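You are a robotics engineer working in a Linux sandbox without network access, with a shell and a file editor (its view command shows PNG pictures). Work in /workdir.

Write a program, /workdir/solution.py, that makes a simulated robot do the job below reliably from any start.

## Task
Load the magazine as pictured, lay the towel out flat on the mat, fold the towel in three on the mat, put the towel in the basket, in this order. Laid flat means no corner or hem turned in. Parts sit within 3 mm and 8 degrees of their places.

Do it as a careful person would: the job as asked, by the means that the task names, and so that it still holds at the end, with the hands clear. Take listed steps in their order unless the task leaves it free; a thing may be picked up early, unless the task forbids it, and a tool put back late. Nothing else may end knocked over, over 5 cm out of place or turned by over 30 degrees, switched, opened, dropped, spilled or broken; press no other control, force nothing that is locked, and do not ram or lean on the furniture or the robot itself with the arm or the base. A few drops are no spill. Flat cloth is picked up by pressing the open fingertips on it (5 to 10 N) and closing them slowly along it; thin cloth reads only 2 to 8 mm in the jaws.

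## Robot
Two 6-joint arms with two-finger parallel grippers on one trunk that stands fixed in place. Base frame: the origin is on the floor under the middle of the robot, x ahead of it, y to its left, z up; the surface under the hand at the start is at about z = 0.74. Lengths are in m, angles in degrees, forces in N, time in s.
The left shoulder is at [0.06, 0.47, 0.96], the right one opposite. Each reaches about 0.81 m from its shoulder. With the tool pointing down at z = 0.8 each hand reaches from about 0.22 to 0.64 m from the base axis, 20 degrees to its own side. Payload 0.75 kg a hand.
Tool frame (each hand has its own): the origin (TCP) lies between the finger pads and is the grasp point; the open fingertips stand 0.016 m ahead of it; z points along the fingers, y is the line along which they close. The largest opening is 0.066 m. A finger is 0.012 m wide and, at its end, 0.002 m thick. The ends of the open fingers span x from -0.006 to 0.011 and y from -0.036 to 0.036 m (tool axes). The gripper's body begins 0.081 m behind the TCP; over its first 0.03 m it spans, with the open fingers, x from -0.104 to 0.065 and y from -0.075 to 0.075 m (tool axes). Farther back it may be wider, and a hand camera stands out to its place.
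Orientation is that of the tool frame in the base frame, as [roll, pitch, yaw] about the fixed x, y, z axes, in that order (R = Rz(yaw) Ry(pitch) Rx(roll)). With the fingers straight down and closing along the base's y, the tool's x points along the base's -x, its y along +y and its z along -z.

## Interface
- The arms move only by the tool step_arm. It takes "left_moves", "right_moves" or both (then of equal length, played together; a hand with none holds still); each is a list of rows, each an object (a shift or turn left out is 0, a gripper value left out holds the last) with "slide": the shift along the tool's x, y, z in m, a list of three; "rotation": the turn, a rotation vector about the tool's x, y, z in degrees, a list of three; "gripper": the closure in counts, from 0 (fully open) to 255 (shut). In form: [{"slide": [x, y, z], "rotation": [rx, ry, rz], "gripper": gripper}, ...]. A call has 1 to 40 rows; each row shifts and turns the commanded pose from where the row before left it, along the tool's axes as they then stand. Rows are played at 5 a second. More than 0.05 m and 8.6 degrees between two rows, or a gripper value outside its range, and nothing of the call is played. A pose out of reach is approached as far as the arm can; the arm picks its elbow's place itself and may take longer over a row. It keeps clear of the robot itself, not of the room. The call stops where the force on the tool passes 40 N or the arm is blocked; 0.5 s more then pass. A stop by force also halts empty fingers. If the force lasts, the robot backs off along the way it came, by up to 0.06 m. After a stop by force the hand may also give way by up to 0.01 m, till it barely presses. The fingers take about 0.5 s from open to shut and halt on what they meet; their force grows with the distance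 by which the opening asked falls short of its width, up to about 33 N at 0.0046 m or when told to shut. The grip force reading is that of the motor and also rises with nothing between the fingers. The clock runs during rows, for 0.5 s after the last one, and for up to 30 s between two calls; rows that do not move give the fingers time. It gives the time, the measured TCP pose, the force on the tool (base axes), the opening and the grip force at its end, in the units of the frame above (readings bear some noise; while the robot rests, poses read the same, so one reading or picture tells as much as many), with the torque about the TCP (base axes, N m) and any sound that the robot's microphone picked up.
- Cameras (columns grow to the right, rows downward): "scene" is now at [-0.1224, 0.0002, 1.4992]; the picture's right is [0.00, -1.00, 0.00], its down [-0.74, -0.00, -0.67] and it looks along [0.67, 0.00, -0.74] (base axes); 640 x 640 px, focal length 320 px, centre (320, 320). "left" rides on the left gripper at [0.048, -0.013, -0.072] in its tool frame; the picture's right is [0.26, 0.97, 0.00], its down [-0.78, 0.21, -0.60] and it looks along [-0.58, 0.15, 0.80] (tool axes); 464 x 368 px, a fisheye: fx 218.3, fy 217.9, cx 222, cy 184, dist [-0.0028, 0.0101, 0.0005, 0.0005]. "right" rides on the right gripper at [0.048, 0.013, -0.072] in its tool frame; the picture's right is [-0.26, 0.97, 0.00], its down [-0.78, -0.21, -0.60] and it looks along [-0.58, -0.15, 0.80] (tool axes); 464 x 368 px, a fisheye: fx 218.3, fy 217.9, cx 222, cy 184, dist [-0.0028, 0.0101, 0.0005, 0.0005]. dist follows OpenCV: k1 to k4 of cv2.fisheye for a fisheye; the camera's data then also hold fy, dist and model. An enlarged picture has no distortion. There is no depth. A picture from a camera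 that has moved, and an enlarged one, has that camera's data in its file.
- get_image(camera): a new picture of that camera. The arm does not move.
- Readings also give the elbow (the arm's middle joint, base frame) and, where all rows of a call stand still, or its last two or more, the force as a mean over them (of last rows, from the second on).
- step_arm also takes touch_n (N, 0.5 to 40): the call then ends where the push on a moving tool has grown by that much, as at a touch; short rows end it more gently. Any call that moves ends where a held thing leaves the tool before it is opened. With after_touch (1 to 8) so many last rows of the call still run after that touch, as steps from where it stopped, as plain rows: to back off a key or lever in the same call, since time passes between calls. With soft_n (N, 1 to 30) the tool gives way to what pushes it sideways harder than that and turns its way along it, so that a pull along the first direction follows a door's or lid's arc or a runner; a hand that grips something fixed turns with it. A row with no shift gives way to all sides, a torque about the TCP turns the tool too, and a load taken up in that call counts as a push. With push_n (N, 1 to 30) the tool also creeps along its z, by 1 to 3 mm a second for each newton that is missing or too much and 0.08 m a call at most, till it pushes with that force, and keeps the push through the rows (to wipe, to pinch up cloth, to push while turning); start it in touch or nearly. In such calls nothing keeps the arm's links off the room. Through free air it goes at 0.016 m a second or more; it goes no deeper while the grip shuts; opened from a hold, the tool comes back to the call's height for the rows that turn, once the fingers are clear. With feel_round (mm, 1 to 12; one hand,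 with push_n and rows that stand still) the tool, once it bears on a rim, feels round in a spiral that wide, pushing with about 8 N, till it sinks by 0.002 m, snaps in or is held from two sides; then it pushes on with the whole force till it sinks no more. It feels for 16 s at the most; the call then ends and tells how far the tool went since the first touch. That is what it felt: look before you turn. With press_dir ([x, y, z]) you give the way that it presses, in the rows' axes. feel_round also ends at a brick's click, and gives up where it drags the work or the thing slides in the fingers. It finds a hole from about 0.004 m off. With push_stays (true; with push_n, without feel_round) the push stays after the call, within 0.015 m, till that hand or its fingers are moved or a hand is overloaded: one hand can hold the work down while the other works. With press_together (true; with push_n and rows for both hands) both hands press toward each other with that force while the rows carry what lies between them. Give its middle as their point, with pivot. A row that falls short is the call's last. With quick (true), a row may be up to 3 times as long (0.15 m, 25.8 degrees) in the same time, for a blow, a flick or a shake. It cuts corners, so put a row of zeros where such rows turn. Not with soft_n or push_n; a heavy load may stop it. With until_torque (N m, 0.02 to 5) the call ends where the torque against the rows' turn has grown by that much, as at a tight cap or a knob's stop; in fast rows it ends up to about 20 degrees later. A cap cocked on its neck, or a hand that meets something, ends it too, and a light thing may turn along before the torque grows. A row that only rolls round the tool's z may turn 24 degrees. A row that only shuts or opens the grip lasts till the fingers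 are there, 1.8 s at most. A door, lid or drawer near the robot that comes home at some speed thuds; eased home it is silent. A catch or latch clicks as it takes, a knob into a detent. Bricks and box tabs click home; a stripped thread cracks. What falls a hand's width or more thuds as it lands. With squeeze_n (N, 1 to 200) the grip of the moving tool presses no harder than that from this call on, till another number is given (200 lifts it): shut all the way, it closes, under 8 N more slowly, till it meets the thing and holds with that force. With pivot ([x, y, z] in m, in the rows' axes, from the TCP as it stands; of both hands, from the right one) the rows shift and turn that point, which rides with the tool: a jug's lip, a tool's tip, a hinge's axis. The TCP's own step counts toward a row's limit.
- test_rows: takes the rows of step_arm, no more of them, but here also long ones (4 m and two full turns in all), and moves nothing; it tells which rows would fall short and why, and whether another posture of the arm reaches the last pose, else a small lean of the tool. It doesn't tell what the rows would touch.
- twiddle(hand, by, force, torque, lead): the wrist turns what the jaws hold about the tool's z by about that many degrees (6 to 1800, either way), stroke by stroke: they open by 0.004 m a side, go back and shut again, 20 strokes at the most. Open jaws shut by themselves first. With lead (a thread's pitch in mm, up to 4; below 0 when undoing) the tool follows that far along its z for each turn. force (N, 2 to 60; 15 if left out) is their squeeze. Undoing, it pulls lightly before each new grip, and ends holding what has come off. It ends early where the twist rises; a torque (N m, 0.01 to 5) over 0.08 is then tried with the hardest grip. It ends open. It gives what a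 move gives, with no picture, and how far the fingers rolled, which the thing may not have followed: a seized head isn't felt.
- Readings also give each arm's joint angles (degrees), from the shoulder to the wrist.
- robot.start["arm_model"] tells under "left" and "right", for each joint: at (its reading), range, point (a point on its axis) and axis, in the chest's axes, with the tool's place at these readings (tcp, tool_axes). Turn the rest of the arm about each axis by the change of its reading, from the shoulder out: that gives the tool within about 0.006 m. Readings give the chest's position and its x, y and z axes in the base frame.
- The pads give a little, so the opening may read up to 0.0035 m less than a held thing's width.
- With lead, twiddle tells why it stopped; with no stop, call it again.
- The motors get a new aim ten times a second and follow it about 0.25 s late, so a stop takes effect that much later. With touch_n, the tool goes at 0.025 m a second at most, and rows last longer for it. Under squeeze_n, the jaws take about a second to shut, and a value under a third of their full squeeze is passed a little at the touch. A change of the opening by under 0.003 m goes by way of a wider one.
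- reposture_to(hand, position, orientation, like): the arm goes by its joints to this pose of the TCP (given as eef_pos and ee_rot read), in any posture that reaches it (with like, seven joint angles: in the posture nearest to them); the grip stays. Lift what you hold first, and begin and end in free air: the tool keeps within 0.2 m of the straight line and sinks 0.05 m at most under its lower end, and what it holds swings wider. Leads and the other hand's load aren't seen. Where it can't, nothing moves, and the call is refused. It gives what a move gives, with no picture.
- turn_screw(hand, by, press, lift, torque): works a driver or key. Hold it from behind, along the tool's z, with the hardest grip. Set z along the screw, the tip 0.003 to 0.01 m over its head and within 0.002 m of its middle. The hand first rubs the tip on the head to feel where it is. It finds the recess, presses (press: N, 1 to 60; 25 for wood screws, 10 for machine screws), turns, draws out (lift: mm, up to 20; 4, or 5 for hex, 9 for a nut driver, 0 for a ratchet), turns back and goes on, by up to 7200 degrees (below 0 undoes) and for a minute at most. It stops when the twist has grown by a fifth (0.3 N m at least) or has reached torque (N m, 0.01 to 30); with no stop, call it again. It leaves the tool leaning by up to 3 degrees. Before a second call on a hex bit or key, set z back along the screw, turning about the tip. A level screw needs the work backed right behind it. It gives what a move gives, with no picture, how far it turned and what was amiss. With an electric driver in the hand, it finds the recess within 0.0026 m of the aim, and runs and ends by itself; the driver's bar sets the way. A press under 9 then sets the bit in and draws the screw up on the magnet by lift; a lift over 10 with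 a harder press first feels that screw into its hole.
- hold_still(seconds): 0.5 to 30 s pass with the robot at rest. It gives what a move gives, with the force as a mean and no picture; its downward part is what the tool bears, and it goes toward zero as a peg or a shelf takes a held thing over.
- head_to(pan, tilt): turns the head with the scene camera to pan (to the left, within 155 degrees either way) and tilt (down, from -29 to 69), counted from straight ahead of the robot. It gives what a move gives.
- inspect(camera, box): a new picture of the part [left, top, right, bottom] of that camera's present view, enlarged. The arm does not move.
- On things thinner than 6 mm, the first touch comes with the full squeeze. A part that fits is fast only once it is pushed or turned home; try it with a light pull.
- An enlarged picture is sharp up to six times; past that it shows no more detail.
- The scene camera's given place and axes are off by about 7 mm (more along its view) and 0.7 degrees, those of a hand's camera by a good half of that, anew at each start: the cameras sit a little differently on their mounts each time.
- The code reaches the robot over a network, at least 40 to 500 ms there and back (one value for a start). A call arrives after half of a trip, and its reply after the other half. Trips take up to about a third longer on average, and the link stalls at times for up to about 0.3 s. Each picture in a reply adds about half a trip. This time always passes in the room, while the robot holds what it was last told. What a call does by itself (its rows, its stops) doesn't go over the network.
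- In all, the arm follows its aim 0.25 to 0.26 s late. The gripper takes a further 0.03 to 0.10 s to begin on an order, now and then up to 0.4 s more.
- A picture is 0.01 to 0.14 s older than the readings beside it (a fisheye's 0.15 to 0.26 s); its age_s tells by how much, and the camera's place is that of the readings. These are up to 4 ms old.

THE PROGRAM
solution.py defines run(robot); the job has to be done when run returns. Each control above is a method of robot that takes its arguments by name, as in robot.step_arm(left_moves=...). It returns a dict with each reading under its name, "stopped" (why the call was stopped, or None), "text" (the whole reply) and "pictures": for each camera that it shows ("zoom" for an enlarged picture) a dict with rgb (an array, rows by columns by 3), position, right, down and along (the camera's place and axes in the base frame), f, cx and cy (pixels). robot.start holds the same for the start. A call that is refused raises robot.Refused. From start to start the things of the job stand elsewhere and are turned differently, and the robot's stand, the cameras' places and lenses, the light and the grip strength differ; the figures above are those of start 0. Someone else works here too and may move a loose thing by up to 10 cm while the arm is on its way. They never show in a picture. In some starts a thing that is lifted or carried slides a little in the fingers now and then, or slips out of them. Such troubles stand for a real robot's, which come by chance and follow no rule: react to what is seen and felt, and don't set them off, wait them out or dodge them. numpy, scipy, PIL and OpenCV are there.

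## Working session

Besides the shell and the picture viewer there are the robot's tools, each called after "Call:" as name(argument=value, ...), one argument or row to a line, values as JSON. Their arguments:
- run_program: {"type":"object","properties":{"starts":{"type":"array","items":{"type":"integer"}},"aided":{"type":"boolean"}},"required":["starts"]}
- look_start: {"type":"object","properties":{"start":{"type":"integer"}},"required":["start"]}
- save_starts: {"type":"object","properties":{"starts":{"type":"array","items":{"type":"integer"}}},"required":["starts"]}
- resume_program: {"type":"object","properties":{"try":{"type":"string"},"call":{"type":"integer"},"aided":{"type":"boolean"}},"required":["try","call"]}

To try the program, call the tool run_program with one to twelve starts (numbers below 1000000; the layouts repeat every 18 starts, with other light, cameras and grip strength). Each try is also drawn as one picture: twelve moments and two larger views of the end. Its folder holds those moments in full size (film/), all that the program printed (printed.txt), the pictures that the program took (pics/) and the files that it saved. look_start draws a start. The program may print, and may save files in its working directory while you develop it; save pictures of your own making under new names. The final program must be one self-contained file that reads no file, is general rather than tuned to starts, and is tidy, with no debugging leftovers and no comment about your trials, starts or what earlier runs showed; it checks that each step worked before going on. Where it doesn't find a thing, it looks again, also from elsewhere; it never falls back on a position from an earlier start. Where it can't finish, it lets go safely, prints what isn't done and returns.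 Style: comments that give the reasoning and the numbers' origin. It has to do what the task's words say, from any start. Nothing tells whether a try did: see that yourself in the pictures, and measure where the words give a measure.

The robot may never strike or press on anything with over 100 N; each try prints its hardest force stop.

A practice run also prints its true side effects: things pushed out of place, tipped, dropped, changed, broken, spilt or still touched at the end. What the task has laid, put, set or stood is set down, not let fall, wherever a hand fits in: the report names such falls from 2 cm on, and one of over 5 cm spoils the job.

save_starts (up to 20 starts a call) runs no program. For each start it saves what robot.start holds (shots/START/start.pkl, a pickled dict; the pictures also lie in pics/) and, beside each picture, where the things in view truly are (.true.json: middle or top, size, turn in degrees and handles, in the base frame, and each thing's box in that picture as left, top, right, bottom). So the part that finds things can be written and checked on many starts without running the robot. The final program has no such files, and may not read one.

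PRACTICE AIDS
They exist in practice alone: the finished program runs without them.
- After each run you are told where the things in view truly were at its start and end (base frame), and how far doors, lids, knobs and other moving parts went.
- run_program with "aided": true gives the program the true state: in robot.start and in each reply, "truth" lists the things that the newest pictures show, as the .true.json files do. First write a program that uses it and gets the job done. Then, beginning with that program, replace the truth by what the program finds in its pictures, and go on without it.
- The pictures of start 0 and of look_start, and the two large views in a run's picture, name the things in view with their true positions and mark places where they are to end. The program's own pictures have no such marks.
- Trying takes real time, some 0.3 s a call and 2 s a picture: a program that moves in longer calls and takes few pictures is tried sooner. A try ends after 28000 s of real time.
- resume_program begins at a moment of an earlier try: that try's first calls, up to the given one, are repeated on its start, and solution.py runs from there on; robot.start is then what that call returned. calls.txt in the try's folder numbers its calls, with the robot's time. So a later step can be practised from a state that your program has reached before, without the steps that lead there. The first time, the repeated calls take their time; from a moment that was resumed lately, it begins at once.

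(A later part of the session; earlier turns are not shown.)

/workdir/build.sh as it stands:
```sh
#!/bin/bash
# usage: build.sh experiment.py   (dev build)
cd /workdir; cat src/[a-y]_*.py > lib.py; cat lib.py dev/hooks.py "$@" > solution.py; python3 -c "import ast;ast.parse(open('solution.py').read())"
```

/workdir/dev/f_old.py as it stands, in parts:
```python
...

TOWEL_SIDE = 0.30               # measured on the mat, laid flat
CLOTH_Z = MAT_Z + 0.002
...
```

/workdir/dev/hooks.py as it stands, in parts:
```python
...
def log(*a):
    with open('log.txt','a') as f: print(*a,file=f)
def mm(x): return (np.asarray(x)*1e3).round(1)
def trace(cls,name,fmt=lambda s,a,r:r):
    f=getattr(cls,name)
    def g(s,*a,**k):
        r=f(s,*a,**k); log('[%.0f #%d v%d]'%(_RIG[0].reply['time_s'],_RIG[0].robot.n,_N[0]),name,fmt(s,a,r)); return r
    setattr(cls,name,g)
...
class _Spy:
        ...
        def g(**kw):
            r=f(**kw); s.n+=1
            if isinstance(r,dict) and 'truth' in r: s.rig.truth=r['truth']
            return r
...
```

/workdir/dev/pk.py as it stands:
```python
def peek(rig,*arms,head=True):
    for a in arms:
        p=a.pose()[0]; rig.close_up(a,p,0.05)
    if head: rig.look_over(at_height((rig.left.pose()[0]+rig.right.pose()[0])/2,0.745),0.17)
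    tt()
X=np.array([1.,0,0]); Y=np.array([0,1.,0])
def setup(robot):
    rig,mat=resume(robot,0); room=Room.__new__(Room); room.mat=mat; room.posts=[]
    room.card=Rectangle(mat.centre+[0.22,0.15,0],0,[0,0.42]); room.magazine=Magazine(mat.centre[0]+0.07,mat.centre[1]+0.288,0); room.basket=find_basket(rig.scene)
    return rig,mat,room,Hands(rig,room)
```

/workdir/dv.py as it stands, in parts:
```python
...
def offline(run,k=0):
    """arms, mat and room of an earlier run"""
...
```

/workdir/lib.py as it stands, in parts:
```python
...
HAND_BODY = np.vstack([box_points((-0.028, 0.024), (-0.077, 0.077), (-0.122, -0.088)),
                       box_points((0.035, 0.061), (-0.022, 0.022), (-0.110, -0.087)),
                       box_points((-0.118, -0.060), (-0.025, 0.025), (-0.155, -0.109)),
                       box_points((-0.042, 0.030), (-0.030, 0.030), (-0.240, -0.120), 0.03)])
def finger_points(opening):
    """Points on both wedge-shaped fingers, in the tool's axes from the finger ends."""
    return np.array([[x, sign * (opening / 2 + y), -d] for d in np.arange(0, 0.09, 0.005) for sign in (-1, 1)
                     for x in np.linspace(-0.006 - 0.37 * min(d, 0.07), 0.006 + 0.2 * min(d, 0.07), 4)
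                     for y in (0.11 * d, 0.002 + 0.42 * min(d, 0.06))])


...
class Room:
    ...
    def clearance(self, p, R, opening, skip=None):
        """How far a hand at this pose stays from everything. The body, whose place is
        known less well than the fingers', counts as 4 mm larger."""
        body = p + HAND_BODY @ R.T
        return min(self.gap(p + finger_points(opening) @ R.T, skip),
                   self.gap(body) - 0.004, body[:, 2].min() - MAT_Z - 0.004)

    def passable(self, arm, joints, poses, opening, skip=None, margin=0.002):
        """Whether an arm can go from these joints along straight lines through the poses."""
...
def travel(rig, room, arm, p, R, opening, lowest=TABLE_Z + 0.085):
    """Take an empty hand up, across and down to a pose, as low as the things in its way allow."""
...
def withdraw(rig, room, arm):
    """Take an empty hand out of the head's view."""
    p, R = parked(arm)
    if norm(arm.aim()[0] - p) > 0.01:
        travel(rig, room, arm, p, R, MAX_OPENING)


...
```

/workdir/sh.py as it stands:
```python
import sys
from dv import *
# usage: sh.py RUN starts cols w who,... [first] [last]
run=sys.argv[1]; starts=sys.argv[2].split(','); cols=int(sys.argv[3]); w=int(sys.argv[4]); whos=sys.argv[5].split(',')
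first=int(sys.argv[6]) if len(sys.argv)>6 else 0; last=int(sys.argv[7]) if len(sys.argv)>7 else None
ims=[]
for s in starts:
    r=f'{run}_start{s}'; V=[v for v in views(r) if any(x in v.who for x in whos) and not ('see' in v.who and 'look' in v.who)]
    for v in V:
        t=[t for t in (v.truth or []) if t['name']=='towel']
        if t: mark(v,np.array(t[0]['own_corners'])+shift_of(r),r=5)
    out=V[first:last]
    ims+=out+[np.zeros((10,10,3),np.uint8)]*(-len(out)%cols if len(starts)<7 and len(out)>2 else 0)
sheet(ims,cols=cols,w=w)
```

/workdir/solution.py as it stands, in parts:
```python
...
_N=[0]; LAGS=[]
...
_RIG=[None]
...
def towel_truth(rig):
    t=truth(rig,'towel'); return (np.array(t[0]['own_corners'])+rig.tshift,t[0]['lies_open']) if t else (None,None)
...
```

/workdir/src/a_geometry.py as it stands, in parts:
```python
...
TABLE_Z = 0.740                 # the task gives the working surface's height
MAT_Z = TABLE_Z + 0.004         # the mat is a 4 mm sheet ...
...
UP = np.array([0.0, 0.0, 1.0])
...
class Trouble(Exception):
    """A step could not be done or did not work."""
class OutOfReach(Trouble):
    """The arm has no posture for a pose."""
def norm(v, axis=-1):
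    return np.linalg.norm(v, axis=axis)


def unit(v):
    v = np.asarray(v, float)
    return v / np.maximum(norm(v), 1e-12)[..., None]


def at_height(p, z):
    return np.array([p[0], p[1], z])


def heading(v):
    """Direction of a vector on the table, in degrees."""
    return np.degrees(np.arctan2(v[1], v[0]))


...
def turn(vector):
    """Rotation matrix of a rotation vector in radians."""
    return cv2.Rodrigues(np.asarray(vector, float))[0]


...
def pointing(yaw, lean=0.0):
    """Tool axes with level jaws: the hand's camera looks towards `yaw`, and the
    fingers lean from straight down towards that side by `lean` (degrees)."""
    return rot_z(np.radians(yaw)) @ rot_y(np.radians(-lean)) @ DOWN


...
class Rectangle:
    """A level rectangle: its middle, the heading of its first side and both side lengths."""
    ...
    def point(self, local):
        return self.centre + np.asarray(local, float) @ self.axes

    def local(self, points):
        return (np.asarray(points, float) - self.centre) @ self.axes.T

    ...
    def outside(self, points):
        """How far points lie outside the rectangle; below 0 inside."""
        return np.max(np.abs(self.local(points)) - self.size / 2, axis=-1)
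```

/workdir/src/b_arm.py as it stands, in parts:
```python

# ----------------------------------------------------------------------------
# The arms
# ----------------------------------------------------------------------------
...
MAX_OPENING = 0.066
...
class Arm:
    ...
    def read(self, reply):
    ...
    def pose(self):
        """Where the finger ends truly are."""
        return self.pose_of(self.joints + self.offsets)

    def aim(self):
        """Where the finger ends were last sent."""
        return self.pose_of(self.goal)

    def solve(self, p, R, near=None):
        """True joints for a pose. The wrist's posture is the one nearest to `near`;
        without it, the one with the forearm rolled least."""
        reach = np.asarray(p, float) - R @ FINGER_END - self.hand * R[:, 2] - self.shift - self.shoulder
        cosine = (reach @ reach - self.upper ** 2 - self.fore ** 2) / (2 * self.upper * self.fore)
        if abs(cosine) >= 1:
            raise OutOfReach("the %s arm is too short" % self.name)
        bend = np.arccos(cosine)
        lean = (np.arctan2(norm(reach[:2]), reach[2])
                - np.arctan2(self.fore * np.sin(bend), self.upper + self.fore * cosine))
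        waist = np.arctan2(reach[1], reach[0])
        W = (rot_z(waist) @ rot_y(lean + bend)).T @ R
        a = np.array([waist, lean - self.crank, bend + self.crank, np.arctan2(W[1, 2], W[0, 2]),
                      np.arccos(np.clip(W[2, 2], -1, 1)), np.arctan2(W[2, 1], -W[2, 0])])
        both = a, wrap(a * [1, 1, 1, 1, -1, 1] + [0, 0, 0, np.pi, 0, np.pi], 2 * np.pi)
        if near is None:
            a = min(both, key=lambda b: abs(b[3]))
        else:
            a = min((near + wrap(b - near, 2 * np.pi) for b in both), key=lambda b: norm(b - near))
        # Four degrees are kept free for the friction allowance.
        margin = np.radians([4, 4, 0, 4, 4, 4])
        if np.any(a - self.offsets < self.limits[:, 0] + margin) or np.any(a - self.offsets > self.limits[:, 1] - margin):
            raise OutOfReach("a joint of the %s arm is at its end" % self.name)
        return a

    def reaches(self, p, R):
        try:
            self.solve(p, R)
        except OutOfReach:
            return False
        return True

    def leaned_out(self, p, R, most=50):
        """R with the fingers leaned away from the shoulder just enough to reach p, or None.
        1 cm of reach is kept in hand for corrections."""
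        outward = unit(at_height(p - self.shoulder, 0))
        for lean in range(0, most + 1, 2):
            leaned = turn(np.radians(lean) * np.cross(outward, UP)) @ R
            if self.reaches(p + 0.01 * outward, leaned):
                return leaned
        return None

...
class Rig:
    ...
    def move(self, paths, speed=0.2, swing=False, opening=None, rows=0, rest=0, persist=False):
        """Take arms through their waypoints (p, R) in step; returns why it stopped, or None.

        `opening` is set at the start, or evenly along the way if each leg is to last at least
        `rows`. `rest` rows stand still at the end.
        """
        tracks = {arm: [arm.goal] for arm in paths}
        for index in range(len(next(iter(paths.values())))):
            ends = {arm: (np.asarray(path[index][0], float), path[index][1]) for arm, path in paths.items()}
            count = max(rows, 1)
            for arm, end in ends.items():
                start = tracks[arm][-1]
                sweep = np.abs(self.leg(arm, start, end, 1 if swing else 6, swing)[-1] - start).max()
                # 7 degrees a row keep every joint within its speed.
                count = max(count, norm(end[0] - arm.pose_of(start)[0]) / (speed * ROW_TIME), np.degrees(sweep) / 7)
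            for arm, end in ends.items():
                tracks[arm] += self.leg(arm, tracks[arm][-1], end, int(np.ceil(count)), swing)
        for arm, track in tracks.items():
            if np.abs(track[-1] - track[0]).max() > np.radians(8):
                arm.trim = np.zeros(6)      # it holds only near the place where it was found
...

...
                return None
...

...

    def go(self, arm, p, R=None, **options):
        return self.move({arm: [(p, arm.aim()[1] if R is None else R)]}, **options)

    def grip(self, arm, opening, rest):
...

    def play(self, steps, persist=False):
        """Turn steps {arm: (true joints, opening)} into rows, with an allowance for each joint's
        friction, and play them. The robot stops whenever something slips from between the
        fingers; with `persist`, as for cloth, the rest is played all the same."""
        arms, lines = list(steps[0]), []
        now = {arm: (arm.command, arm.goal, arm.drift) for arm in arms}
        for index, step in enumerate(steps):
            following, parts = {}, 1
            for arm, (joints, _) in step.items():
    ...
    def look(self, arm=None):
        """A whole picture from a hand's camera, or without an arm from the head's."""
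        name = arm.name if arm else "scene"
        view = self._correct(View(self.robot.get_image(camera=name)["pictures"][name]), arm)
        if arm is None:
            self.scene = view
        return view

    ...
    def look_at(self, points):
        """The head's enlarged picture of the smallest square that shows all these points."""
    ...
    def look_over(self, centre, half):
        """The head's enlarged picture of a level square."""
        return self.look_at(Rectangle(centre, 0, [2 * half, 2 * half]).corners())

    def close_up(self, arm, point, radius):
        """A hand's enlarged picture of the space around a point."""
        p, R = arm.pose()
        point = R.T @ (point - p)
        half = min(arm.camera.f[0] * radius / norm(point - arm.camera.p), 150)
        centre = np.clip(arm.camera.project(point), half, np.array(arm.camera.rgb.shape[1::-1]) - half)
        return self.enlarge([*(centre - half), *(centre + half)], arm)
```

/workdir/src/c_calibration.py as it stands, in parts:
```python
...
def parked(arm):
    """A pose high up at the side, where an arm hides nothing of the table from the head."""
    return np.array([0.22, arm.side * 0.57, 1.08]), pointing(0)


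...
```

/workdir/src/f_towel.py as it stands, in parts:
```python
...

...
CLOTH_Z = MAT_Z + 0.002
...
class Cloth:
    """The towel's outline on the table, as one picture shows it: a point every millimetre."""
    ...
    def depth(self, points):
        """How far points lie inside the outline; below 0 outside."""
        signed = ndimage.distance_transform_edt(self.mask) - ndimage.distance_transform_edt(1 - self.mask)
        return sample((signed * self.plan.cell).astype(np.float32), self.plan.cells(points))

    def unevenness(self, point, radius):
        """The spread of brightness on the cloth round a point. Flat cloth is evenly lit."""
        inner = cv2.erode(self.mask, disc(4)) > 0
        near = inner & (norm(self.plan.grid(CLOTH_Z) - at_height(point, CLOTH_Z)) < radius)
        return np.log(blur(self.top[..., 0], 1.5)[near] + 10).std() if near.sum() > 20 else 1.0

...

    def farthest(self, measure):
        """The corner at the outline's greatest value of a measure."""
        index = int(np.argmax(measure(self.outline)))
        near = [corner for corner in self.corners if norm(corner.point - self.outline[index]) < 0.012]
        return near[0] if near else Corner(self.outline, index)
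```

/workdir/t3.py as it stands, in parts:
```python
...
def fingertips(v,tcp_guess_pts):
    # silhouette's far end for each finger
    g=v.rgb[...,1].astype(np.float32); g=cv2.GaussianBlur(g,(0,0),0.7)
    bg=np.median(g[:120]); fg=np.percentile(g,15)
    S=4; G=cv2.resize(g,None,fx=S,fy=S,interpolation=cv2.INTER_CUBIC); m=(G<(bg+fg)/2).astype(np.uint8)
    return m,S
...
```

```bash
cd /workdir; sed -i 's/rig.grip(\[arm\], opening, rest=3)/rig.grip(arm, opening, rest=3)/' src/c_calibration.py
python3 - <<'E'
s=open('src/b_arm.py').read()
a=s.index("        shares = np.linspace(0, 1, len(track))[1:] if rows"); b=s.index("    def play(self, steps")
s=s[:a]+'''        last = len(track) - 1

        def opened(arm, k):
            if opening is None or k > (last if rows else 1):
                return None
            return arm.opening + (opening - arm.opening) * k / last if rows else opening

        return self.play([{arm: (track[min(k, last)], opened(arm, k)) for arm, track in tracks.items()}
                          for k in range(1, last + rest + 1)], persist)

    def go(self, arm, p, R=None, **options):
        return self.move({arm: [(p, arm.aim()[1] if R is None else R)]}, **options)

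    def grip(self, arm, opening, rest):
        return self.play([{arm: (arm.goal, opening)}] + [{arm: (arm.goal, None)}] * rest)

'''+s[b:]
open('src/b_arm.py','w').write(s)
s=open('src/f_towel.py').read()
a=s.index("# ----------------------------------------------------------------------------\n# Handling the towel")
s=s[:a].rstrip()+"\n"
s=s.replace("TOWEL_SIDE = 0.30               # measured on the mat, laid flat","TOWEL_SIDE = 0.296              # measured on the mat, laid flat")
s=s.replace('''    def farthest(self, measure):''','''    def box(self):
        """The smallest rectangle round the outline. Its first axis is the one that points ahead."""
        centre, size, yaw = cv2.minAreaRect((self.outline[:, :2] * 1000).astype(np.float32))
        turns = int(round(yaw / 90))
        return Rectangle([centre[0] / 1000, centre[1] / 1000, MAT_Z], yaw - 90 * turns, np.roll(size, turns) / 1000)

    def farthest(self, measure):''')
open('src/f_towel.py','w').write(s)
E
cat > src/g_hands.py <<'E'


# ----------------------------------------------------------------------------
# Handling cloth
# ----------------------------------------------------------------------------

PINCH = 0.044                   # the opening that a pinch starts from; narrower ones raise no pleat
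MARGIN = 0.008                  # from a finger end's middle to the hem: half its width and 2 mm
CLOTH_THICKNESS = 0.003
ARM_STIFFNESS = 750             # N per m that the command lies under what the fingers rest on


def hand_points(p, R):
    return p + np.vstack([HAND_BODY, finger_points(0.03)[::3]]) @ R.T


class Grip:
    """A pinch: where, with what axes and opening, and the level direction from the finger that
    stays in place to the one that gathers the cloth."""

    def __init__(self, p, R, opening, inward):
        self.p, self.R, self.opening = p, R, opening
        self.outward = unit(at_height(R[:, 1], 0)) * -np.sign(R[:, 1] @ inward)


class Hands:
    """Pinching, carrying, laying and wiping cloth."""

    def __init__(self, rig, room):
        self.rig, self.room, self.mat = rig, room, room.mat
        self.left, self.right = rig.arms
        self.grips = {}

    def other(self, arm):
        return self.right if arm is self.left else self.left

    def move(self, paths, **options):
        reason = self.rig.move(paths, persist=True, **options)
        if reason:
            raise Trouble("a move was cut short (%s)" % reason)

    def pressing(self, p, R, force, opening=0.0):
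        """The pose at which the lowest corner of the finger ends presses on cloth at p."""
        ground = MAT_Z if self.mat.outside(p) < 0 else TABLE_Z
        lowest = 0.006 * abs(R[2, 0]) + (opening / 2 + 0.002) * abs(R[2, 1])
        return at_height(p, ground + CLOTH_THICKNESS + lowest - force / ARM_STIFFNESS), R

    def see(self):
        """The towel as the head sees it, with the empty hands away: first found, then enlarged."""
        for arm in self.rig.arms:
            if arm not in self.grips:
                withdraw(self.rig, self.room, arm)
        rough = Cloth(self.rig.look(), self.mat.centre * [1, 0, 1] + [0, -0.1, 0], 0.65, 0.003)
        low, high = rough.outline.min(0), rough.outline.max(0)
        centre, half = (low + high) / 2, (high - low).max() / 2 + 0.03
        return Cloth(self.rig.look_over(centre, half), centre, half + 0.02)

    def stance(self, arm, points, yaw, slack, opening=0.0, lean=12, beside=None):
        """Tool axes with level jaws for working on the table along these points, as near to `yaw`
        and `lean` as reach and room allow; None if there are none. The yaw may differ by `slack`
        degrees and by half a turn. `beside` is the other hand's pose."""
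        options = [(abs(tilt - lean) + 0.5 * abs(off) + flip / 9, yaw + off + flip, tilt)
                   for tilt in range(-12, 53, 4) for off in range(-slack, slack + 1, 15) for flip in (0, 180)]
        beside = hand_points(*(beside or self.other(arm).aim()))
        for _, turned, tilt in sorted(options):
            R = pointing(turned, tilt)
            poses = [self.pressing(p, R, 0) for p in points]
            poses = [(poses[0][0] + 0.05 * UP, R)] + poses + [(poses[-1][0] + 0.03 * UP, R)]
            # A nearly straight wrist turns wildly; 1.5 cm of reach are kept for corrections.
            if (all(arm.reaches(p + 0.015 * unit(p - arm.shoulder), R) and arm.reaches(p, R)
                    and abs(arm.solve(p, R)[4]) > np.radians(10) for p, _ in poses)
                    and all(cdist(hand_points(*pose), beside).min() > 0.03 for pose in poses[1:-1])
                    and self.room.passable(arm, arm.solve(*poses[0]), poses, opening, margin=0.003)):
                return R
        return None

    def holds(self, arm):
        """Thin cloth reads 2 to 8 mm in the jaws, and empty jaws 0."""
        return arm.opening > 0.0008

    def hover(self, arm, p, R, opening):
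        travel(self.rig, self.room, arm, self.pressing(p, R, 0)[0] + 0.05 * UP, R, opening, TABLE_Z + 0.11)

    def pinch(self, grips, force=7):
        """From over the cloth: press the finger ends on it, close them along it in 2 s, and lift
        2 cm. The inner finger stays where it is, so that the rest of the towel is not pulled."""
        opening = max(grip.opening for grip in grips.values())
        self.move({arm: [self.pressing(grip.p, grip.R, -10)] for arm, grip in grips.items()}, speed=0.08, opening=opening)
        self.move({arm: [self.pressing(grip.p, grip.R, force)] for arm, grip in grips.items()}, speed=0.03, rest=1)
        shut = {arm: (arm.aim()[0] - opening / 2 * grip.outward, grip.R) for arm, grip in grips.items()}
        self.move({arm: [shut[arm]] for arm in grips}, opening=0.0, rows=10, rest=2)
        self.move({arm: [(p + 0.03 * UP, R)] for arm, (p, R) in shut.items()}, speed=0.06, rest=1)
        self.grips.update({arm: grip for arm, grip in grips.items() if self.holds(arm)})
        return all(arm in self.grips for arm in grips)

    def grip_at(self, arm, corner, opening, along=0.0, beside=None):
        """A pinch that closes along a corner's first leg, if it can be; `along` from the tip."""
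        across = unit(corner.legs[1] - (corner.legs[1] @ corner.legs[0]) * corner.legs[0])

        def place(R):
            insets = [abs(leg @ R[:, 1]) * opening / 2 + MARGIN for leg in (corner.legs[0], across)]
            if along or abs(corner.angle - 90) < 25:
                return corner.point + max(insets[0], along) * corner.legs[0] + insets[1] * (across if along else corner.legs[1])
            return corner.point + (MARGIN + opening / 2) * corner.inward

        # With this yaw the hand faces ahead once the leg is stretched towards the other hand.
        yaw = heading(corner.legs[0]) + 90 * arm.side
        p = place(pointing(yaw))
        R = self.stance(arm, [p, p + opening / 2 * corner.inward], yaw, 90, opening, 0, beside)
        return R is not None and Grip(place(R), R, opening, corner.inward)

    def take(self, arm, corner, along=0.0):
        """Pinch a corner, as the hand's own camera sees it. Each new attempt takes more cloth."""
        for opening in (PINCH, PINCH + 0.01, PINCH + 0.02):
            grip = self.grip_at(arm, corner, opening, along)
            if not grip:
                return False
            self.hover(arm, grip.p, grip.R, MAX_OPENING)
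            seen = Cloth(self.rig.close_up(arm, grip.p, 0.085), grip.p, 0.075)
            near = [c for c in seen.corners if norm(c.point - corner.point) < 0.03 and c.inward @ corner.inward > 0.7]
            if near:
                better = min(near, key=lambda c: norm(c.point - corner.point))
                grip.p = grip.p + better.point - corner.point
                corner.point = better.point
            if seen.depth(grip.p) < 0:
                return False
            if self.pinch({arm: grip}):
                return True
        return False

    def rise(self, arms):
        """Go 4 cm up, leaning further where the reach ends."""
        self.move({arm: [self.reaching(arm, arm.aim()[0] + 0.04 * UP, arm.aim()[1])] for arm in arms}, speed=0.08)

    def let_go(self, *arms):
        """Set the held cloth down, open the fingers and rise."""
        self.move({arm: [self.pressing(*arm.aim(), -3, 0.03)] for arm in arms}, speed=0.06)
        self.move({arm: [arm.aim()] for arm in arms}, opening=0.03, rest=2)
        for arm in arms:
            del self.grips[arm]
        self.rise(arms)

    def reaching(self, arm, p, R):
        """A pose at p with axes R, leaned away from the shoulder as far as it takes to get there."""
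        R = arm.leaned_out(p, R, int(100 - np.degrees(np.arccos(np.clip(-R[2, 2], -1, 1)))))
        if R is None:
            raise OutOfReach("the %s arm cannot hold the towel there" % arm.name)
        return p, R

    def wipe(self, arm, start, end, anchor):
        """Stroke the cloth outwards with shut fingers and 3 N, while the other hand holds it
        down at `anchor` with 8 N. Returns whether the hands could stand there."""
        other = self.other(arm)
        R = self.stance(arm, [start, end], heading(start - arm.shoulder), 90, lean=20, beside=parked(other))
        holding = None if R is None else self.stance(other, [anchor], heading(anchor - other.shoulder), 90, lean=20,
                                                     beside=self.pressing(start, R, 0))
        if holding is None:
            return False
        self.hover(other, anchor, holding, 0.0)
        self.hover(arm, start, R, 0.0)
        held = self.pressing(anchor, holding, 8)
        self.move({other: [self.pressing(anchor, holding, -10)], arm: [self.pressing(start, R, -10)]}, speed=0.08)
        self.move({other: [held, held], arm: [self.pressing(start, R, 3), self.pressing(end, R, 3)]}, speed=0.04, rest=1)
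        self.rise((arm, other))
        return True


def slope(span, drop):
    """(distance to go, height) along a run that lays hanging cloth down. The hand must go
    sideways faster than it sinks, or the cloth piles up under it; the last 3 cm pull it taut."""
    return [(0.03 + (span - 0.03) * share, drop * share) for share in (1, 0.75, 0.5, 0.25, 0)] + [(0, 0)]
E
cat > dev/tr_tow.py <<'E'
def cs(c): return '(%d,%d) %d° %d/%d'%(*c.point[:2]*1e3,c.angle,*np.array(c.lengths)*1e3)
def _pn(s,a,r):
    return '; '.join('%s at %s close %d lean %d open %d -> %.1f'%(arm.name,mm(g.p[:2]),heading(g.outward),np.degrees(np.arccos(-g.R[2,2])),g.opening*1e3,arm.opening*1e3) for arm,g in a[0].items())
trace(Hands,'pinch',_pn)
def _see(s,a,r):
    tt(); b=r.box(); return 'area %.2f box %s %s %.0f'%(r.area/TOWEL_SIDE**2,mm(b.centre[:2]),mm(b.size),b.yaw),[cs(c)+' u%.2f'%r.unevenness(c.point,0.04) for c in r.corners]
trace(Hands,'see',_see)
def _wp(s,a,r):
    tt(); return a[0].name,mm(a[2][:2]),r
trace(Hands,'wipe',_wp)
E
cat > dev/e20.py <<'E'
def smooth(H,box):
    for u,v in ((1,-1),(-1,1),(1,1),(-1,-1),(0,-1),(0,1)):
        way=np.array([u,v])*TOWEL_SIDE/2
        H.wipe(H.left if v>0 else H.right,box.point(0.6*way),box.point(1.08*way),box.point(-0.7*way if u else -0.85*way))
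def fold(H,box):
    rig=H.rig; ahead=box.axes[0]; L=box.size[0]; grips={}; beside=None
    for arm in rig.arms:
        p=box.point([L/6,arm.side*(box.size[1]/2-0.018)])
        R=H.stance(arm,[p,p-PINCH/2*ahead],box.yaw-90*arm.side,0,PINCH,12,beside); beside=H.pressing(p,R,0)
        grips[arm]=Grip(p,R,PINCH,-ahead); H.hover(arm,p,R,PINCH)
    if not H.pinch(grips): return print('fold pinch')
    peek(rig,*rig.arms)
    def at(u,h,tilt): return {arm:H.reaching(arm,at_height(box.point([u,arm.side*(box.size[1]/2-0.018)]),MAT_Z+h),turn(np.radians(-tilt)*box.axes[1])@grips[arm].R) for arm in rig.arms}
    def through(st,**o): H.move({a:[s[a] for s in st] for a in rig.arms},**o)
    r=L/3-PINCH/2
    through([at(-L/6+r*np.cos(np.radians(a)),0.005+r*np.sin(np.radians(a)),a/6) for a in (45,70,90)],speed=0.08); peek(rig,*rig.arms)
    through([at(-L/6+r*np.cos(np.radians(a)),0.005+r*np.sin(np.radians(a)),a/6) for a in (115,140,160)],speed=0.08); peek(rig,*rig.arms)
    through([at(-L/6-r,0.015,30)],speed=0.05); peek(rig,*rig.arms); log('call',rig.robot.n)
    H.let_go(*rig.arms)
def main(robot):
    rig,mat,room,H=setup(robot); L,Rr=rig.arms
    cl=H.see(); smooth(H,cl.box()); cl=H.see(); log('call',rig.robot.n)
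    fold(H,cl.box()); cl=H.see(); log('call',rig.robot.n)
    b=cl.box(); p=b.point([0,-b.size[1]/2+0.038]); R=H.stance(Rr,[p],b.yaw,0,0.056,24)
    H.hover(Rr,p,R,0.056); H.pinch({Rr:Grip(p,R,0.056,b.axes[1])},9); peek(rig,Rr)
    p=Rr.aim()[0]; H.move({Rr:[(p+0.03*Y+0.08*UP,R)]},speed=0.08); peek(rig,Rr)
    H.move({Rr:[(p+0.12*Y+0.2*UP,R),(p+0.2*Y+0.05*X+0.3*UP,R)]},speed=0.1,rest=3); rig.look_at([Rr.pose()[0]+[0,0.15,0.05],Rr.pose()[0]-[0,0.15,0.32]]); peek(rig,Rr,head=False)
E
./build.sh dev/st.py dev/tr_tow.py dev/pk.py dev/e20.py
```

```text
(no output)
```

Call:
resume_program(
  try="021_start0",
  call=182,
  aided=true,
)

```text
start 0: the program ran to its end; ended at 378 s after 12 calls; force stops 0; side effects: none; picture: runs/022_start0/film.png
truly, at the start (base frame, m): plain weld tip middle [0.448, 0.213, 0.751], turned 18.0 degrees; plain weld tip middle [0.493, 0.367, 0.751], turned -99.0 degrees; plain weld tip middle [0.407, 0.33, 0.751], turned 72.0 degrees; plain weld tip middle [0.455, 0.5, 0.751], turned 86.0 degrees; plain weld tip middle [0.417, 0.292, 0.751], turned 19.0 degrees; coated weld tip middle [0.507, 0.185, 0.751], turned -117.0 degrees; coated weld tip middle [0.344, 0.35, 0.751], turned -109.0 degrees; coated weld tip middle [0.396, 0.485, 0.751], turned -16.0 degrees; coated weld tip middle [0.432, 0.372, 0.751], turned 55.0 degrees; coated weld tip middle [0.478, 0.319, 0.751], turned 169.0 degrees; magazine cover middle [0.62, 0.415, 0.75], turned 9.0 degrees; towel middle [0.464, -0.33, 0.759], its own corners [[0.489, -0.303, 0.741], [0.511, -0.411, 0.741], [0.496, -0.441, 0.748], [0.361, -0.245, 0.741]], 35% lying open; mat top [0.52, -0.025, 0.744], turned -90.0 degrees; basket top [0.672, -0.422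, 0.744], turned -93.0 degrees
truly, at the end (base frame, m): plain weld tip middle [0.448, 0.213, 0.751], turned 18.0 degrees; plain weld tip middle [0.493, 0.367, 0.751], turned -99.0 degrees; plain weld tip middle [0.407, 0.33, 0.751], turned 72.0 degrees; plain weld tip middle [0.455, 0.5, 0.751], turned 86.0 degrees; plain weld tip middle [0.417, 0.292, 0.751], turned 19.0 degrees; coated weld tip middle [0.507, 0.185, 0.751], turned -117.0 degrees; coated weld tip middle [0.344, 0.35, 0.751], turned -109.0 degrees; coated weld tip middle [0.396, 0.485, 0.751], turned -16.0 degrees; coated weld tip middle [0.432, 0.372, 0.751], turned 55.0 degrees; coated weld tip middle [0.478, 0.319, 0.751], turned 169.0 degrees; magazine cover middle [0.62, 0.415, 0.75], turned 9.0 degrees; towel middle [0.513, -0.029, 0.747], its own corners [[0.656, 0.112, 0.745], [0.371, 0.109, 0.746], [0.37, -0.164, 0.749], [0.62, -0.164, 0.761]], 92% lying open; mat top [0.52, -0.025, 0.744], turned -90.0 degrees; basket top [0.672, -0.422, 0.744], turned -93.0 degrees
EXC NameError("name 'tt' is not defined") ['g', '_see']
wall 20
```

```bash
cd /workdir; python3 sh.py 022 0 6 310 peek,see,look_at; cat runs/022_start0/log.txt | cut -c1-220 | head -60
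```

```text
Traceback (most recent call last):
  File "solution.py", line 1721, in run
    try: main(robot)
         ~~~~^^^^^^^
  File "solution.py", line 1801, in main
    cl=H.see(); smooth(H,cl.box()); cl=H.see(); log('call',rig.robot.n)
  File "solution.py", line 1690, in g
    r=f(s,*a,**k); log('[%.0f #%d v%d]'%(_RIG[0].reply['time_s'],_RIG[0].robot.n,_N[0]),name,fmt(s,a,r)); return r
                                                                                             ~~~^^^^^^^
  File "solution.py", line 1765, in _see
    tt(); b=r.box(); return 'area %.2f box %s %s %.0f'%(r.area/TOWEL_SIDE**2,mm(b.centre[:2]),mm(b.size),b.yaw),[cs(c)+' u%.2f'%r.unevenness(c.point,0.04) for c in r.corners]
    ^^
NameError: name 'tt' is not defined
```

```bash
cd /workdir; cat >> dev/tr_tow.py <<'E'
def tt(tag=''):
    rig=_RIG[0]; c,o=towel_truth(rig) if hasattr(rig,'truth') else (None,None)
    if c is not None: log('[%.0f #%d v%d]'%(rig.reply['time_s'],rig.robot.n,_N[0]),tag,'truth',((c-[0,0,0.744])*1000).round().astype(int).tolist(),o)
E
cat > chk.py <<'E'
import ast,builtins,sys
t=ast.parse(open(sys.argv[1]).read()); D=set(dir(builtins)); A=set()
for n in ast.walk(t):
    if isinstance(n,(ast.FunctionDef,ast.ClassDef)): D.add(n.name)
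    elif isinstance(n,ast.arg): D.add(n.arg)
    elif isinstance(n,ast.Name) and not isinstance(n.ctx,ast.Load): D.add(n.id)
    elif isinstance(n,ast.alias): D.add((n.asname or n.name).split('.')[0])
    elif isinstance(n,ast.ExceptHandler): D.add(n.name)
    elif isinstance(n,ast.Attribute) and not isinstance(n.ctx,ast.Load): A.add(n.attr)
for n in ast.walk(t):
    if isinstance(n,ast.Name) and n.id not in D: print('undefined',n.id,n.lineno)
    if isinstance(n,ast.Attribute) and isinstance(n.value,ast.Name) and n.value.id in('self','rig','H','hands','arm','room') and n.attr not in D|A: print('no attr',n.attr,n.lineno)
E
sed -i 's|python3 -c .*|python3 chk.py solution.py|' build.sh; ./build.sh dev/st.py dev/tr_tow.py dev/pk.py dev/e20.py
```

```text
(no output)
```

Call:
resume_program(
  try="021_start0",
  call=182,
  aided=true,
)

```text
start 0: the program ran to its end; ended at 498 s after 66 calls; force stops 0; side effects: none; picture: runs/023_start0/film.png
truly, at the start (base frame, m): plain weld tip middle [0.448, 0.213, 0.751], turned 18.0 degrees; plain weld tip middle [0.493, 0.367, 0.751], turned -99.0 degrees; plain weld tip middle [0.407, 0.33, 0.751], turned 72.0 degrees; plain weld tip middle [0.455, 0.5, 0.751], turned 86.0 degrees; plain weld tip middle [0.417, 0.292, 0.751], turned 19.0 degrees; coated weld tip middle [0.507, 0.185, 0.751], turned -117.0 degrees; coated weld tip middle [0.344, 0.35, 0.751], turned -109.0 degrees; coated weld tip middle [0.396, 0.485, 0.751], turned -16.0 degrees; coated weld tip middle [0.432, 0.372, 0.751], turned 55.0 degrees; coated weld tip middle [0.478, 0.319, 0.751], turned 169.0 degrees; magazine cover middle [0.62, 0.415, 0.75], turned 9.0 degrees; towel middle [0.464, -0.33, 0.759], its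 own corners [[0.489, -0.303, 0.741], [0.511, -0.411, 0.741], [0.496, -0.441, 0.748], [0.361, -0.245, 0.741]], 35% lying open; mat top [0.52, -0.025, 0.744], turned -90.0 degrees; basket top [0.672, -0.422, 0.744], turned -93.0 degrees
truly, at the end (base frame, m): plain weld tip middle [0.448, 0.213, 0.751], turned 18.0 degrees; plain weld tip middle [0.493, 0.367, 0.751], turned -99.0 degrees; plain weld tip middle [0.407, 0.33, 0.751], turned 72.0 degrees; plain weld tip middle [0.455, 0.5, 0.751], turned 86.0 degrees; plain weld tip middle [0.417, 0.292, 0.751], turned 19.0 degrees; coated weld tip middle [0.507, 0.185, 0.751], turned -117.0 degrees; coated weld tip middle [0.344, 0.35, 0.751], turned -109.0 degrees; coated weld tip middle [0.396, 0.485, 0.751], turned -16.0 degrees; coated weld tip middle [0.432, 0.372, 0.751], turned 55.0 degrees; coated weld tip middle [0.478, 0.319, 0.751], turned 169.0 degrees; magazine cover middle [0.62, 0.415, 0.75], turned 9.0 degrees; towel middle [0.516, -0.048, 0.746], its own corners [[0.665, 0.096, 0.745], [0.378, 0.099, 0.746], [0.368, -0.161, 0.751], [0.639, -0.195, 0.745]], 91% lying open; mat top [0.52, -0.025, 0.744], turned -90.0 degrees; basket top [0.672, -0.422, 0.744], turned -93.0 degrees
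EXC TypeError("'NoneType' object is not subscriptable") ['fold', 'pressing']
wall 168
```

```bash
cd /workdir; python3 sh.py 023 0 6 310 peek,see,look_at; cat runs/023_start0/log.txt | cut -c1-220 | head -60
```

```text
[376 #9 v3]  truth [[656, 115, 1], [371, 112, 2], [370, -161, 5], [620, -161, 17]] 0.92
[376 #9 v3] see ('area 0.92 box [515.2 -26.7] [301.8 282.1] 1', ['(371,-159) 88° 41/242 u0.04', '(370,111) 75° 113/30 u0.04', '(655,112) 91° 189/106 u0.02', '(636,-163) 137° 4/42 u0.26', '(609,-166) 179° 242/4 u0.21'])
[400 #16 v3]  truth [[660, 112, 1], [371, 112, 2], [381, -164, 6], [662, -182, 11]] 0.96
[400 #16 v3] wipe ('right', array([ 677.2, -184.3]), True)
[415 #23 v3]  truth [[654, 116, 1], [367, 117, 3], [378, -165, 5], [664, -179, 10]] 0.96
[415 #23 v3] wipe ('left', array([353.2, 131. ]), True)
[435 #32 v3]  truth [[669, 129, 1], [373, 120, 2], [378, -166, 5], [668, -167, 10]] 0.97
[435 #32 v3] wipe ('left', array([672.9, 135.3]), True)
[449 #39 v3]  truth [[670, 120, 1], [379, 102, 3], [378, -157, 4], [645, -171, 11]] 0.87
[449 #39 v3] wipe ('right', array([ 357.6, -188.7]), True)
[467 #48 v3]  truth [[665, 99, 1], [379, 102, 3], [367, -158, 7], [639, -192, 1]] 0.91
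[467 #48 v3] wipe ('right', array([ 517.4, -186.5]), True)
[484 #57 v3]  truth [[665, 99, 1], [378, 102, 2], [368, -158, 7], [639, -192, 1]] 0.91
[484 #57 v3] wipe ('left', array([513.1, 133.2]), True)
[497 #63 v5]  truth [[665, 99, 1], [378, 102, 2], [368, -158, 7], [639, -192, 1]] 0.91
[497 #63 v5] see ('area 0.92 box [515.8 -46. ] [286.4 301.5] -2', ['(371,-158) 116° 55/57 u0.07', '(378,101) 86° 145/64 u0.02', '(662,98) 86° 208/143 u0.02', '(638,-188) 88° 35/50 u0.07', '(597,-195) 165° 119/4 u0.05'])
call 63
Traceback (most recent call last):
  File "solution.py", line 1721, in run
    try: main(robot)
         ~~~~^^^^^^^
  File "solution.py", line 1805, in main
    fold(H,cl.box()); cl=H.see(); log('call',rig.robot.n)
    ~~~~^^^^^^^^^^^^
  File "solution.py", line 1791, in fold
    R=H.stance(arm,[p,p-PINCH/2*ahead],box.yaw-90*arm.side,0,PINCH,12,beside); beside=H.pressing(p,R,0)
                                                                                      ~~~~~~~~~~^^^^^^^
  File "solution.py", line 1552, in pressing
    lowest = 0.006 * abs(R[2, 0]) + (opening / 2 + 0.002) * abs(R[2, 1])
                         ~^^^^^^
TypeError: 'NoneType' object is not subscriptable
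```

View /workdir/runs/023_start0/film.png

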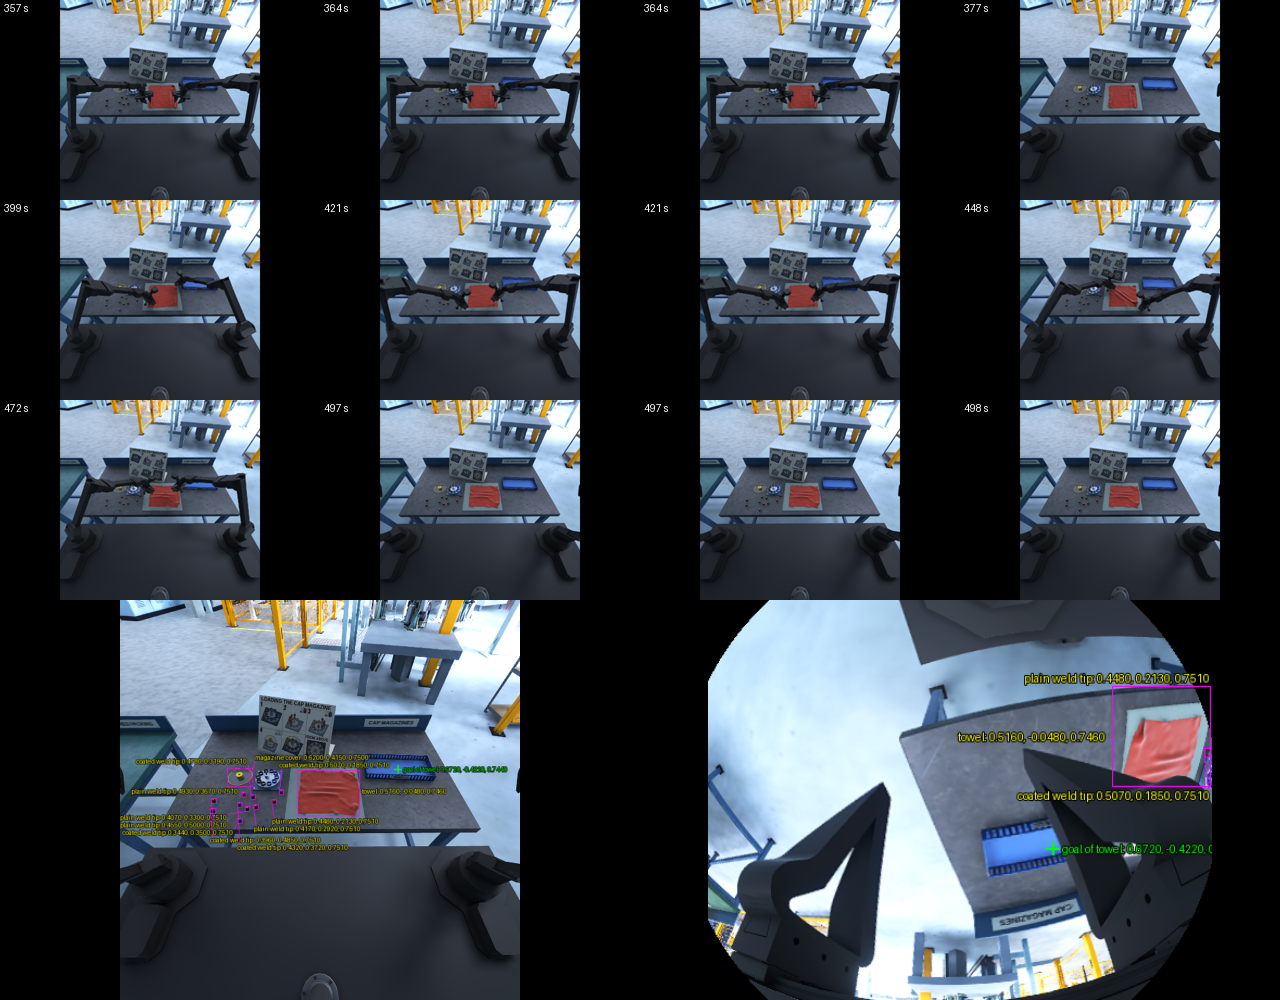

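View /workdir/m.png

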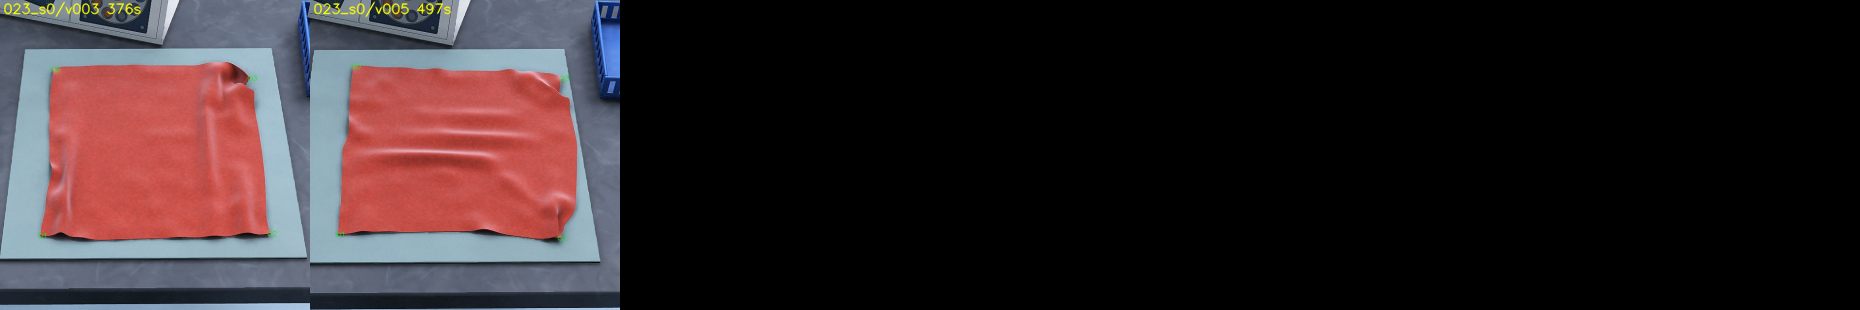

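```bash
cd /workdir; cat > t20.py <<'E'
from dv import *
arms,mat,room=offline('018_start0')
class R: pass
rig=R(); rig.arms=arms; H=Hands(rig,room)
for a in arms: a.goal=a.solve(*parked(a))
print(arms[0].upper+arms[0].fore,arms[0].hand,np.degrees(arms[0].limits).round())
box=Rectangle([.5158,-.046,MAT_Z],-2,[.286,.30])
for arm in arms:
    p=box.point([.286/6,arm.side*.132])
    for tilt in range(0,53,8):
        R_=pointing(box.yaw-90*arm.side,tilt); q=H.pressing(p,R_,0)[0]
        try: j=np.degrees(arm.solve(q,R_)).round(); j2=np.degrees(arm.solve(q+0.05*UP,R_)).round()
        except Exception as e: j=j2=str(e)
        print(arm.name,tilt,j,j2,round(room.clearance(q,R_,PINCH),4))
E
python3 t20.py
```

```text
0.6058272897654763 0.19981301258927053 [[-175.  175.]
 [-104.   70.]
 [  23.  178.]
 [-175.  175.]
 [-105.  126.]
 [-175.  175.]]
left 0 the left arm is too short the left arm is too short 0.08
left 8 the left arm is too short the left arm is too short 0.0715
left 16 the left arm is too short the left arm is too short 0.0612
left 24 a joint of the left arm is at its end a joint of the left arm is at its end 0.0471
left 32 [-28.  65.  44. -33.  60.  78.] [-28.  60.  44. -32.  64.  75.] 0.0331
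left 40 [-26.  64.  50. -45.  57.  88.] [-26.  59.  51. -43.  60.  84.] 0.0202
left 48 [-24.  64.  53. -56.  56.  99.] [-24.  58.  55. -54.  59.  94.] 0.0077
right 0 [ 30.  65.  39.   0.  76. -58.] [ 30.  61.  38.   0.  82. -58.] 0.0397
right 8 [ 27.  60.  49.   8.  67. -63.] [ 27.  56.  48.   7.  72. -63.] 0.0318
right 16 [ 25.  57.  57.  17.  60. -71.] [ 25.  52.  56.  16.  65. -69.] 0.0258
right 24 [ 22.  55.  62.  27.  55. -80.] [ 22.  50.  62.  25.  60. -77.] 0.0188
right 32 [ 19.  54.  66.  38.  53. -91.] [ 19.  49.  67.  36.  57. -87.] 0.013
right 40 [  17.   55.   69.   50.   53. -101.] [ 17.  49.  70.  47.  56. -97.] 0.0077
right 48 [  15.   56.   71.   61.   55. -111.] [  15.   50.   73.   58.   57. -107.] 0.0008
```

```bash
cd /workdir; python3 - <<'E'
s=open('src/b_arm.py').read()
s=s.replace("""        # Four degrees are kept free for the friction allowance.
        margin = np.radians([4, 4, 0, 4, 4, 4])""","""        # A few degrees are kept free for the friction allowance; the shoulder sags towards its end.
        margin = np.radians([4, 1, 0, 4, 4, 4])""")
open('src/b_arm.py','w').write(s)
s=open('src/g_hands.py').read()
s=s.replace("1.5 cm of reach are kept","1 cm of reach is kept").replace("p + 0.015 * unit(p - arm.shoulder)","p + 0.01 * unit(p - arm.shoulder)")
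a=s.index("    def wipe(self"); b=s.index("def slope(")
s=s[:a]+'''    def fingertips(self, paths):
        """Bring both hands, shut, over the first points of their ways along the cloth.
        Returns their axes, or None if they cannot stand there."""
        axes, beside = {}, None
        for arm in sorted(paths, key=lambda arm: -norm(paths[arm][-1] - arm.shoulder)):
            points = paths[arm]
            axes[arm] = self.stance(arm, points, heading(points[0] - arm.shoulder), 90, lean=16, beside=beside or parked(self.other(arm)))
            if axes[arm] is None:
                return None
            beside = self.pressing(points[0], axes[arm], 0)
        # The hand that moves away from the other's place goes first.
        for arm in sorted(paths, key=lambda arm: norm(arm.aim()[0] - paths[self.other(arm)][0])):
            self.hover(arm, paths[arm][0], axes[arm], 0.0)
        self.move({arm: [self.pressing(paths[arm][0], axes[arm], -10)] for arm in paths}, speed=0.1)
        return axes

    def tug(self, paths):
        """Put a fingertip of each hand on the cloth with 3 N and slide both from start to end.
        Cloth that is pulled too hard keeps wrinkles, so this ends once the hands fall behind."""
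        axes = self.fingertips(paths)
        if axes is None:
            return False
        longest = max(norm(end - start) for start, end in paths.values())
        for share in np.linspace(0, 1, int(np.ceil(longest / 0.006)) + 1):
            self.move({arm: [self.pressing(start + share * (end - start), axes[arm], 3)] for arm, (start, end) in paths.items()},
                      speed=0.03, rest=1)
            behind = sum((arm.aim()[0] - arm.pose()[0]) @ unit(end - start) for arm, (start, end) in paths.items())
            log('   tug',round(share,2),mm(behind),[mm(arm.pose()[0]-arm.aim()[0]) for arm in paths])
            if share == 0:
                first = behind
            elif behind - first > 0.012:
                break
        self.rise(paths)
        return True

    def brush(self, arm, start, end, anchor):
        """Skim the cloth with shut fingers 3 mm over it, so that they meet only what stands up,
        while the other hand holds it down at `anchor`."""
        other = self.other(arm)
        axes = self.fingertips({arm: (start, end), other: (anchor,)})
        if axes is None:
            return False
        held = self.pressing(anchor, axes[other], 5)
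        self.move({other: [held, held], arm: [self.pressing(p, axes[arm], -2) for p in (start, end)]}, speed=0.04, rest=1)
        self.rise(axes)
        return True


'''+s[b:]
open('src/g_hands.py','w').write(s)
s=open('dev/tr_tow.py').read()
s=s.replace("trace(Hands,'wipe',_wp)","trace(Hands,'brush',_wp)\ntrace(Hands,'tug',lambda s,a,r:(tt(),[[mm(p[:2]) for p in x] for x in a[0].values()],r)[1:])")
open('dev/tr_tow.py','w').write(s)
s=open('dev/e20.py').read()
a=s.index("def smooth"); b=s.index("def fold")
s=s[:a]+'''def smooth(H,cl):
    box=cl.box(); loc=box.local(cl.outline)
    for u in (-box.size[0]/2+0.016,0,box.size[0]/2-0.035):
        v=loc[np.abs(loc[:,0]-u)<0.004,1]; lo,hi=v.min(),v.max(); log('station',u,mm(hi-lo))
        if TOWEL_SIDE-(hi-lo)>0.006:
            H.tug({arm:(box.point([u,e-arm.side*0.012]),box.point([u,arm.side*(TOWEL_SIDE/2-0.012+0.003)])) for arm,e in ((H.left,hi),(H.right,lo))})
    cl=H.see(); box=cl.box()
    for u,v in ((1,-1),(-1,1),(1,1),(-1,-1)):
        way=np.array([u,v])*box.size/2; gap=norm(cl.outline[:,:2]-box.point(way)[:2]).min(); log('gap',u,v,mm(gap))
        if gap>0.012: H.brush(H.left if v>0 else H.right,box.point(0.6*way),box.point(1.05*way),box.point(-0.6*way))
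'''+s[b:]
s=s.replace("smooth(H,cl.box())","smooth(H,cl)")
open('dev/e20.py','w').write(s)
E
cat >> t20.py <<'E'
beside=None
for arm in arms:
    p=box.point([.286/6,arm.side*.132]); R=H.stance(arm,[p,p-PINCH/2*box.axes[0]],box.yaw-90*arm.side,0,PINCH,12,beside); print(R); beside=H.pressing(p,R,0)
E
./build.sh dev/st.py dev/tr_tow.py dev/pk.py dev/e20.py; python3 t20.py | tail -6
```

```text
[[ 0.0282  0.9994 -0.0205]
 [ 0.8085 -0.0349 -0.5874]
 [-0.5878  0.     -0.809 ]]
[[-0.0341 -0.9994  0.0073]
 [-0.9776  0.0349  0.2078]
 [-0.2079  0.     -0.9781]]
```

Call:
resume_program(
  try="021_start0",
  call=182,
  aided=true,
)

```text
start 0: the program ran to its end; ended at 573 s after 109 calls; force stops 0; side effects: mg towel is still touched; picture: runs/024_start0/film.png
truly, at the start (base frame, m): plain weld tip middle [0.448, 0.213, 0.751], turned 18.0 degrees; plain weld tip middle [0.493, 0.367, 0.751], turned -99.0 degrees; plain weld tip middle [0.407, 0.33, 0.751], turned 72.0 degrees; plain weld tip middle [0.455, 0.5, 0.751], turned 86.0 degrees; plain weld tip middle [0.417, 0.292, 0.751], turned 19.0 degrees; coated weld tip middle [0.507, 0.185, 0.751], turned -117.0 degrees; coated weld tip middle [0.344, 0.35, 0.751], turned -109.0 degrees; coated weld tip middle [0.396, 0.485, 0.751], turned -16.0 degrees; coated weld tip middle [0.432, 0.372, 0.751], turned 55.0 degrees; coated weld tip middle [0.478, 0.319, 0.751], turned 169.0 degrees; magazine cover middle [0.62, 0.415, 0.75], turned 9.0 degrees; towel middle [0.464, -0.33, 0.759], its own corners [[0.489, -0.303, 0.741], [0.511, -0.411, 0.741], [0.496, -0.441, 0.748], [0.361, -0.245, 0.741]], 35% lying open; mat top [0.52, -0.025, 0.744], turned -90.0 degrees; basket top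 [0.672, -0.422, 0.744], turned -93.0 degrees
truly, at the end (base frame, m): plain weld tip middle [0.448, 0.213, 0.751], turned 18.0 degrees; plain weld tip middle [0.493, 0.367, 0.751], turned -99.0 degrees; plain weld tip middle [0.407, 0.33, 0.751], turned 72.0 degrees; plain weld tip middle [0.455, 0.5, 0.751], turned 86.0 degrees; plain weld tip middle [0.417, 0.292, 0.751], turned 19.0 degrees; coated weld tip middle [0.507, 0.185, 0.751], turned -117.0 degrees; coated weld tip middle [0.344, 0.35, 0.751], turned -109.0 degrees; coated weld tip middle [0.396, 0.485, 0.751], turned -16.0 degrees; coated weld tip middle [0.432, 0.372, 0.751], turned 55.0 degrees; coated weld tip middle [0.478, 0.319, 0.751], turned 169.0 degrees; magazine cover middle [0.62, 0.415, 0.75], turned 9.0 degrees; towel middle [0.422, -0.017, 0.782], its own corners [[0.47, 0.109, 0.758], [0.373, 0.117, 0.748], [0.452, -0.144, 0.751], [0.44, -0.106, 0.867]], 28% lying open; mat top [0.52, -0.025, 0.744], turned -90.0 degrees; basket top [0.672, -0.422, 0.744], turned -93.0 degrees; basket middle [0.672, -0.422, 0.76], turned -93.0 degrees
EXC OutOfReach('the right arm is too short') ['move', 'move', 'leg', 'solve']
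wall 507
```

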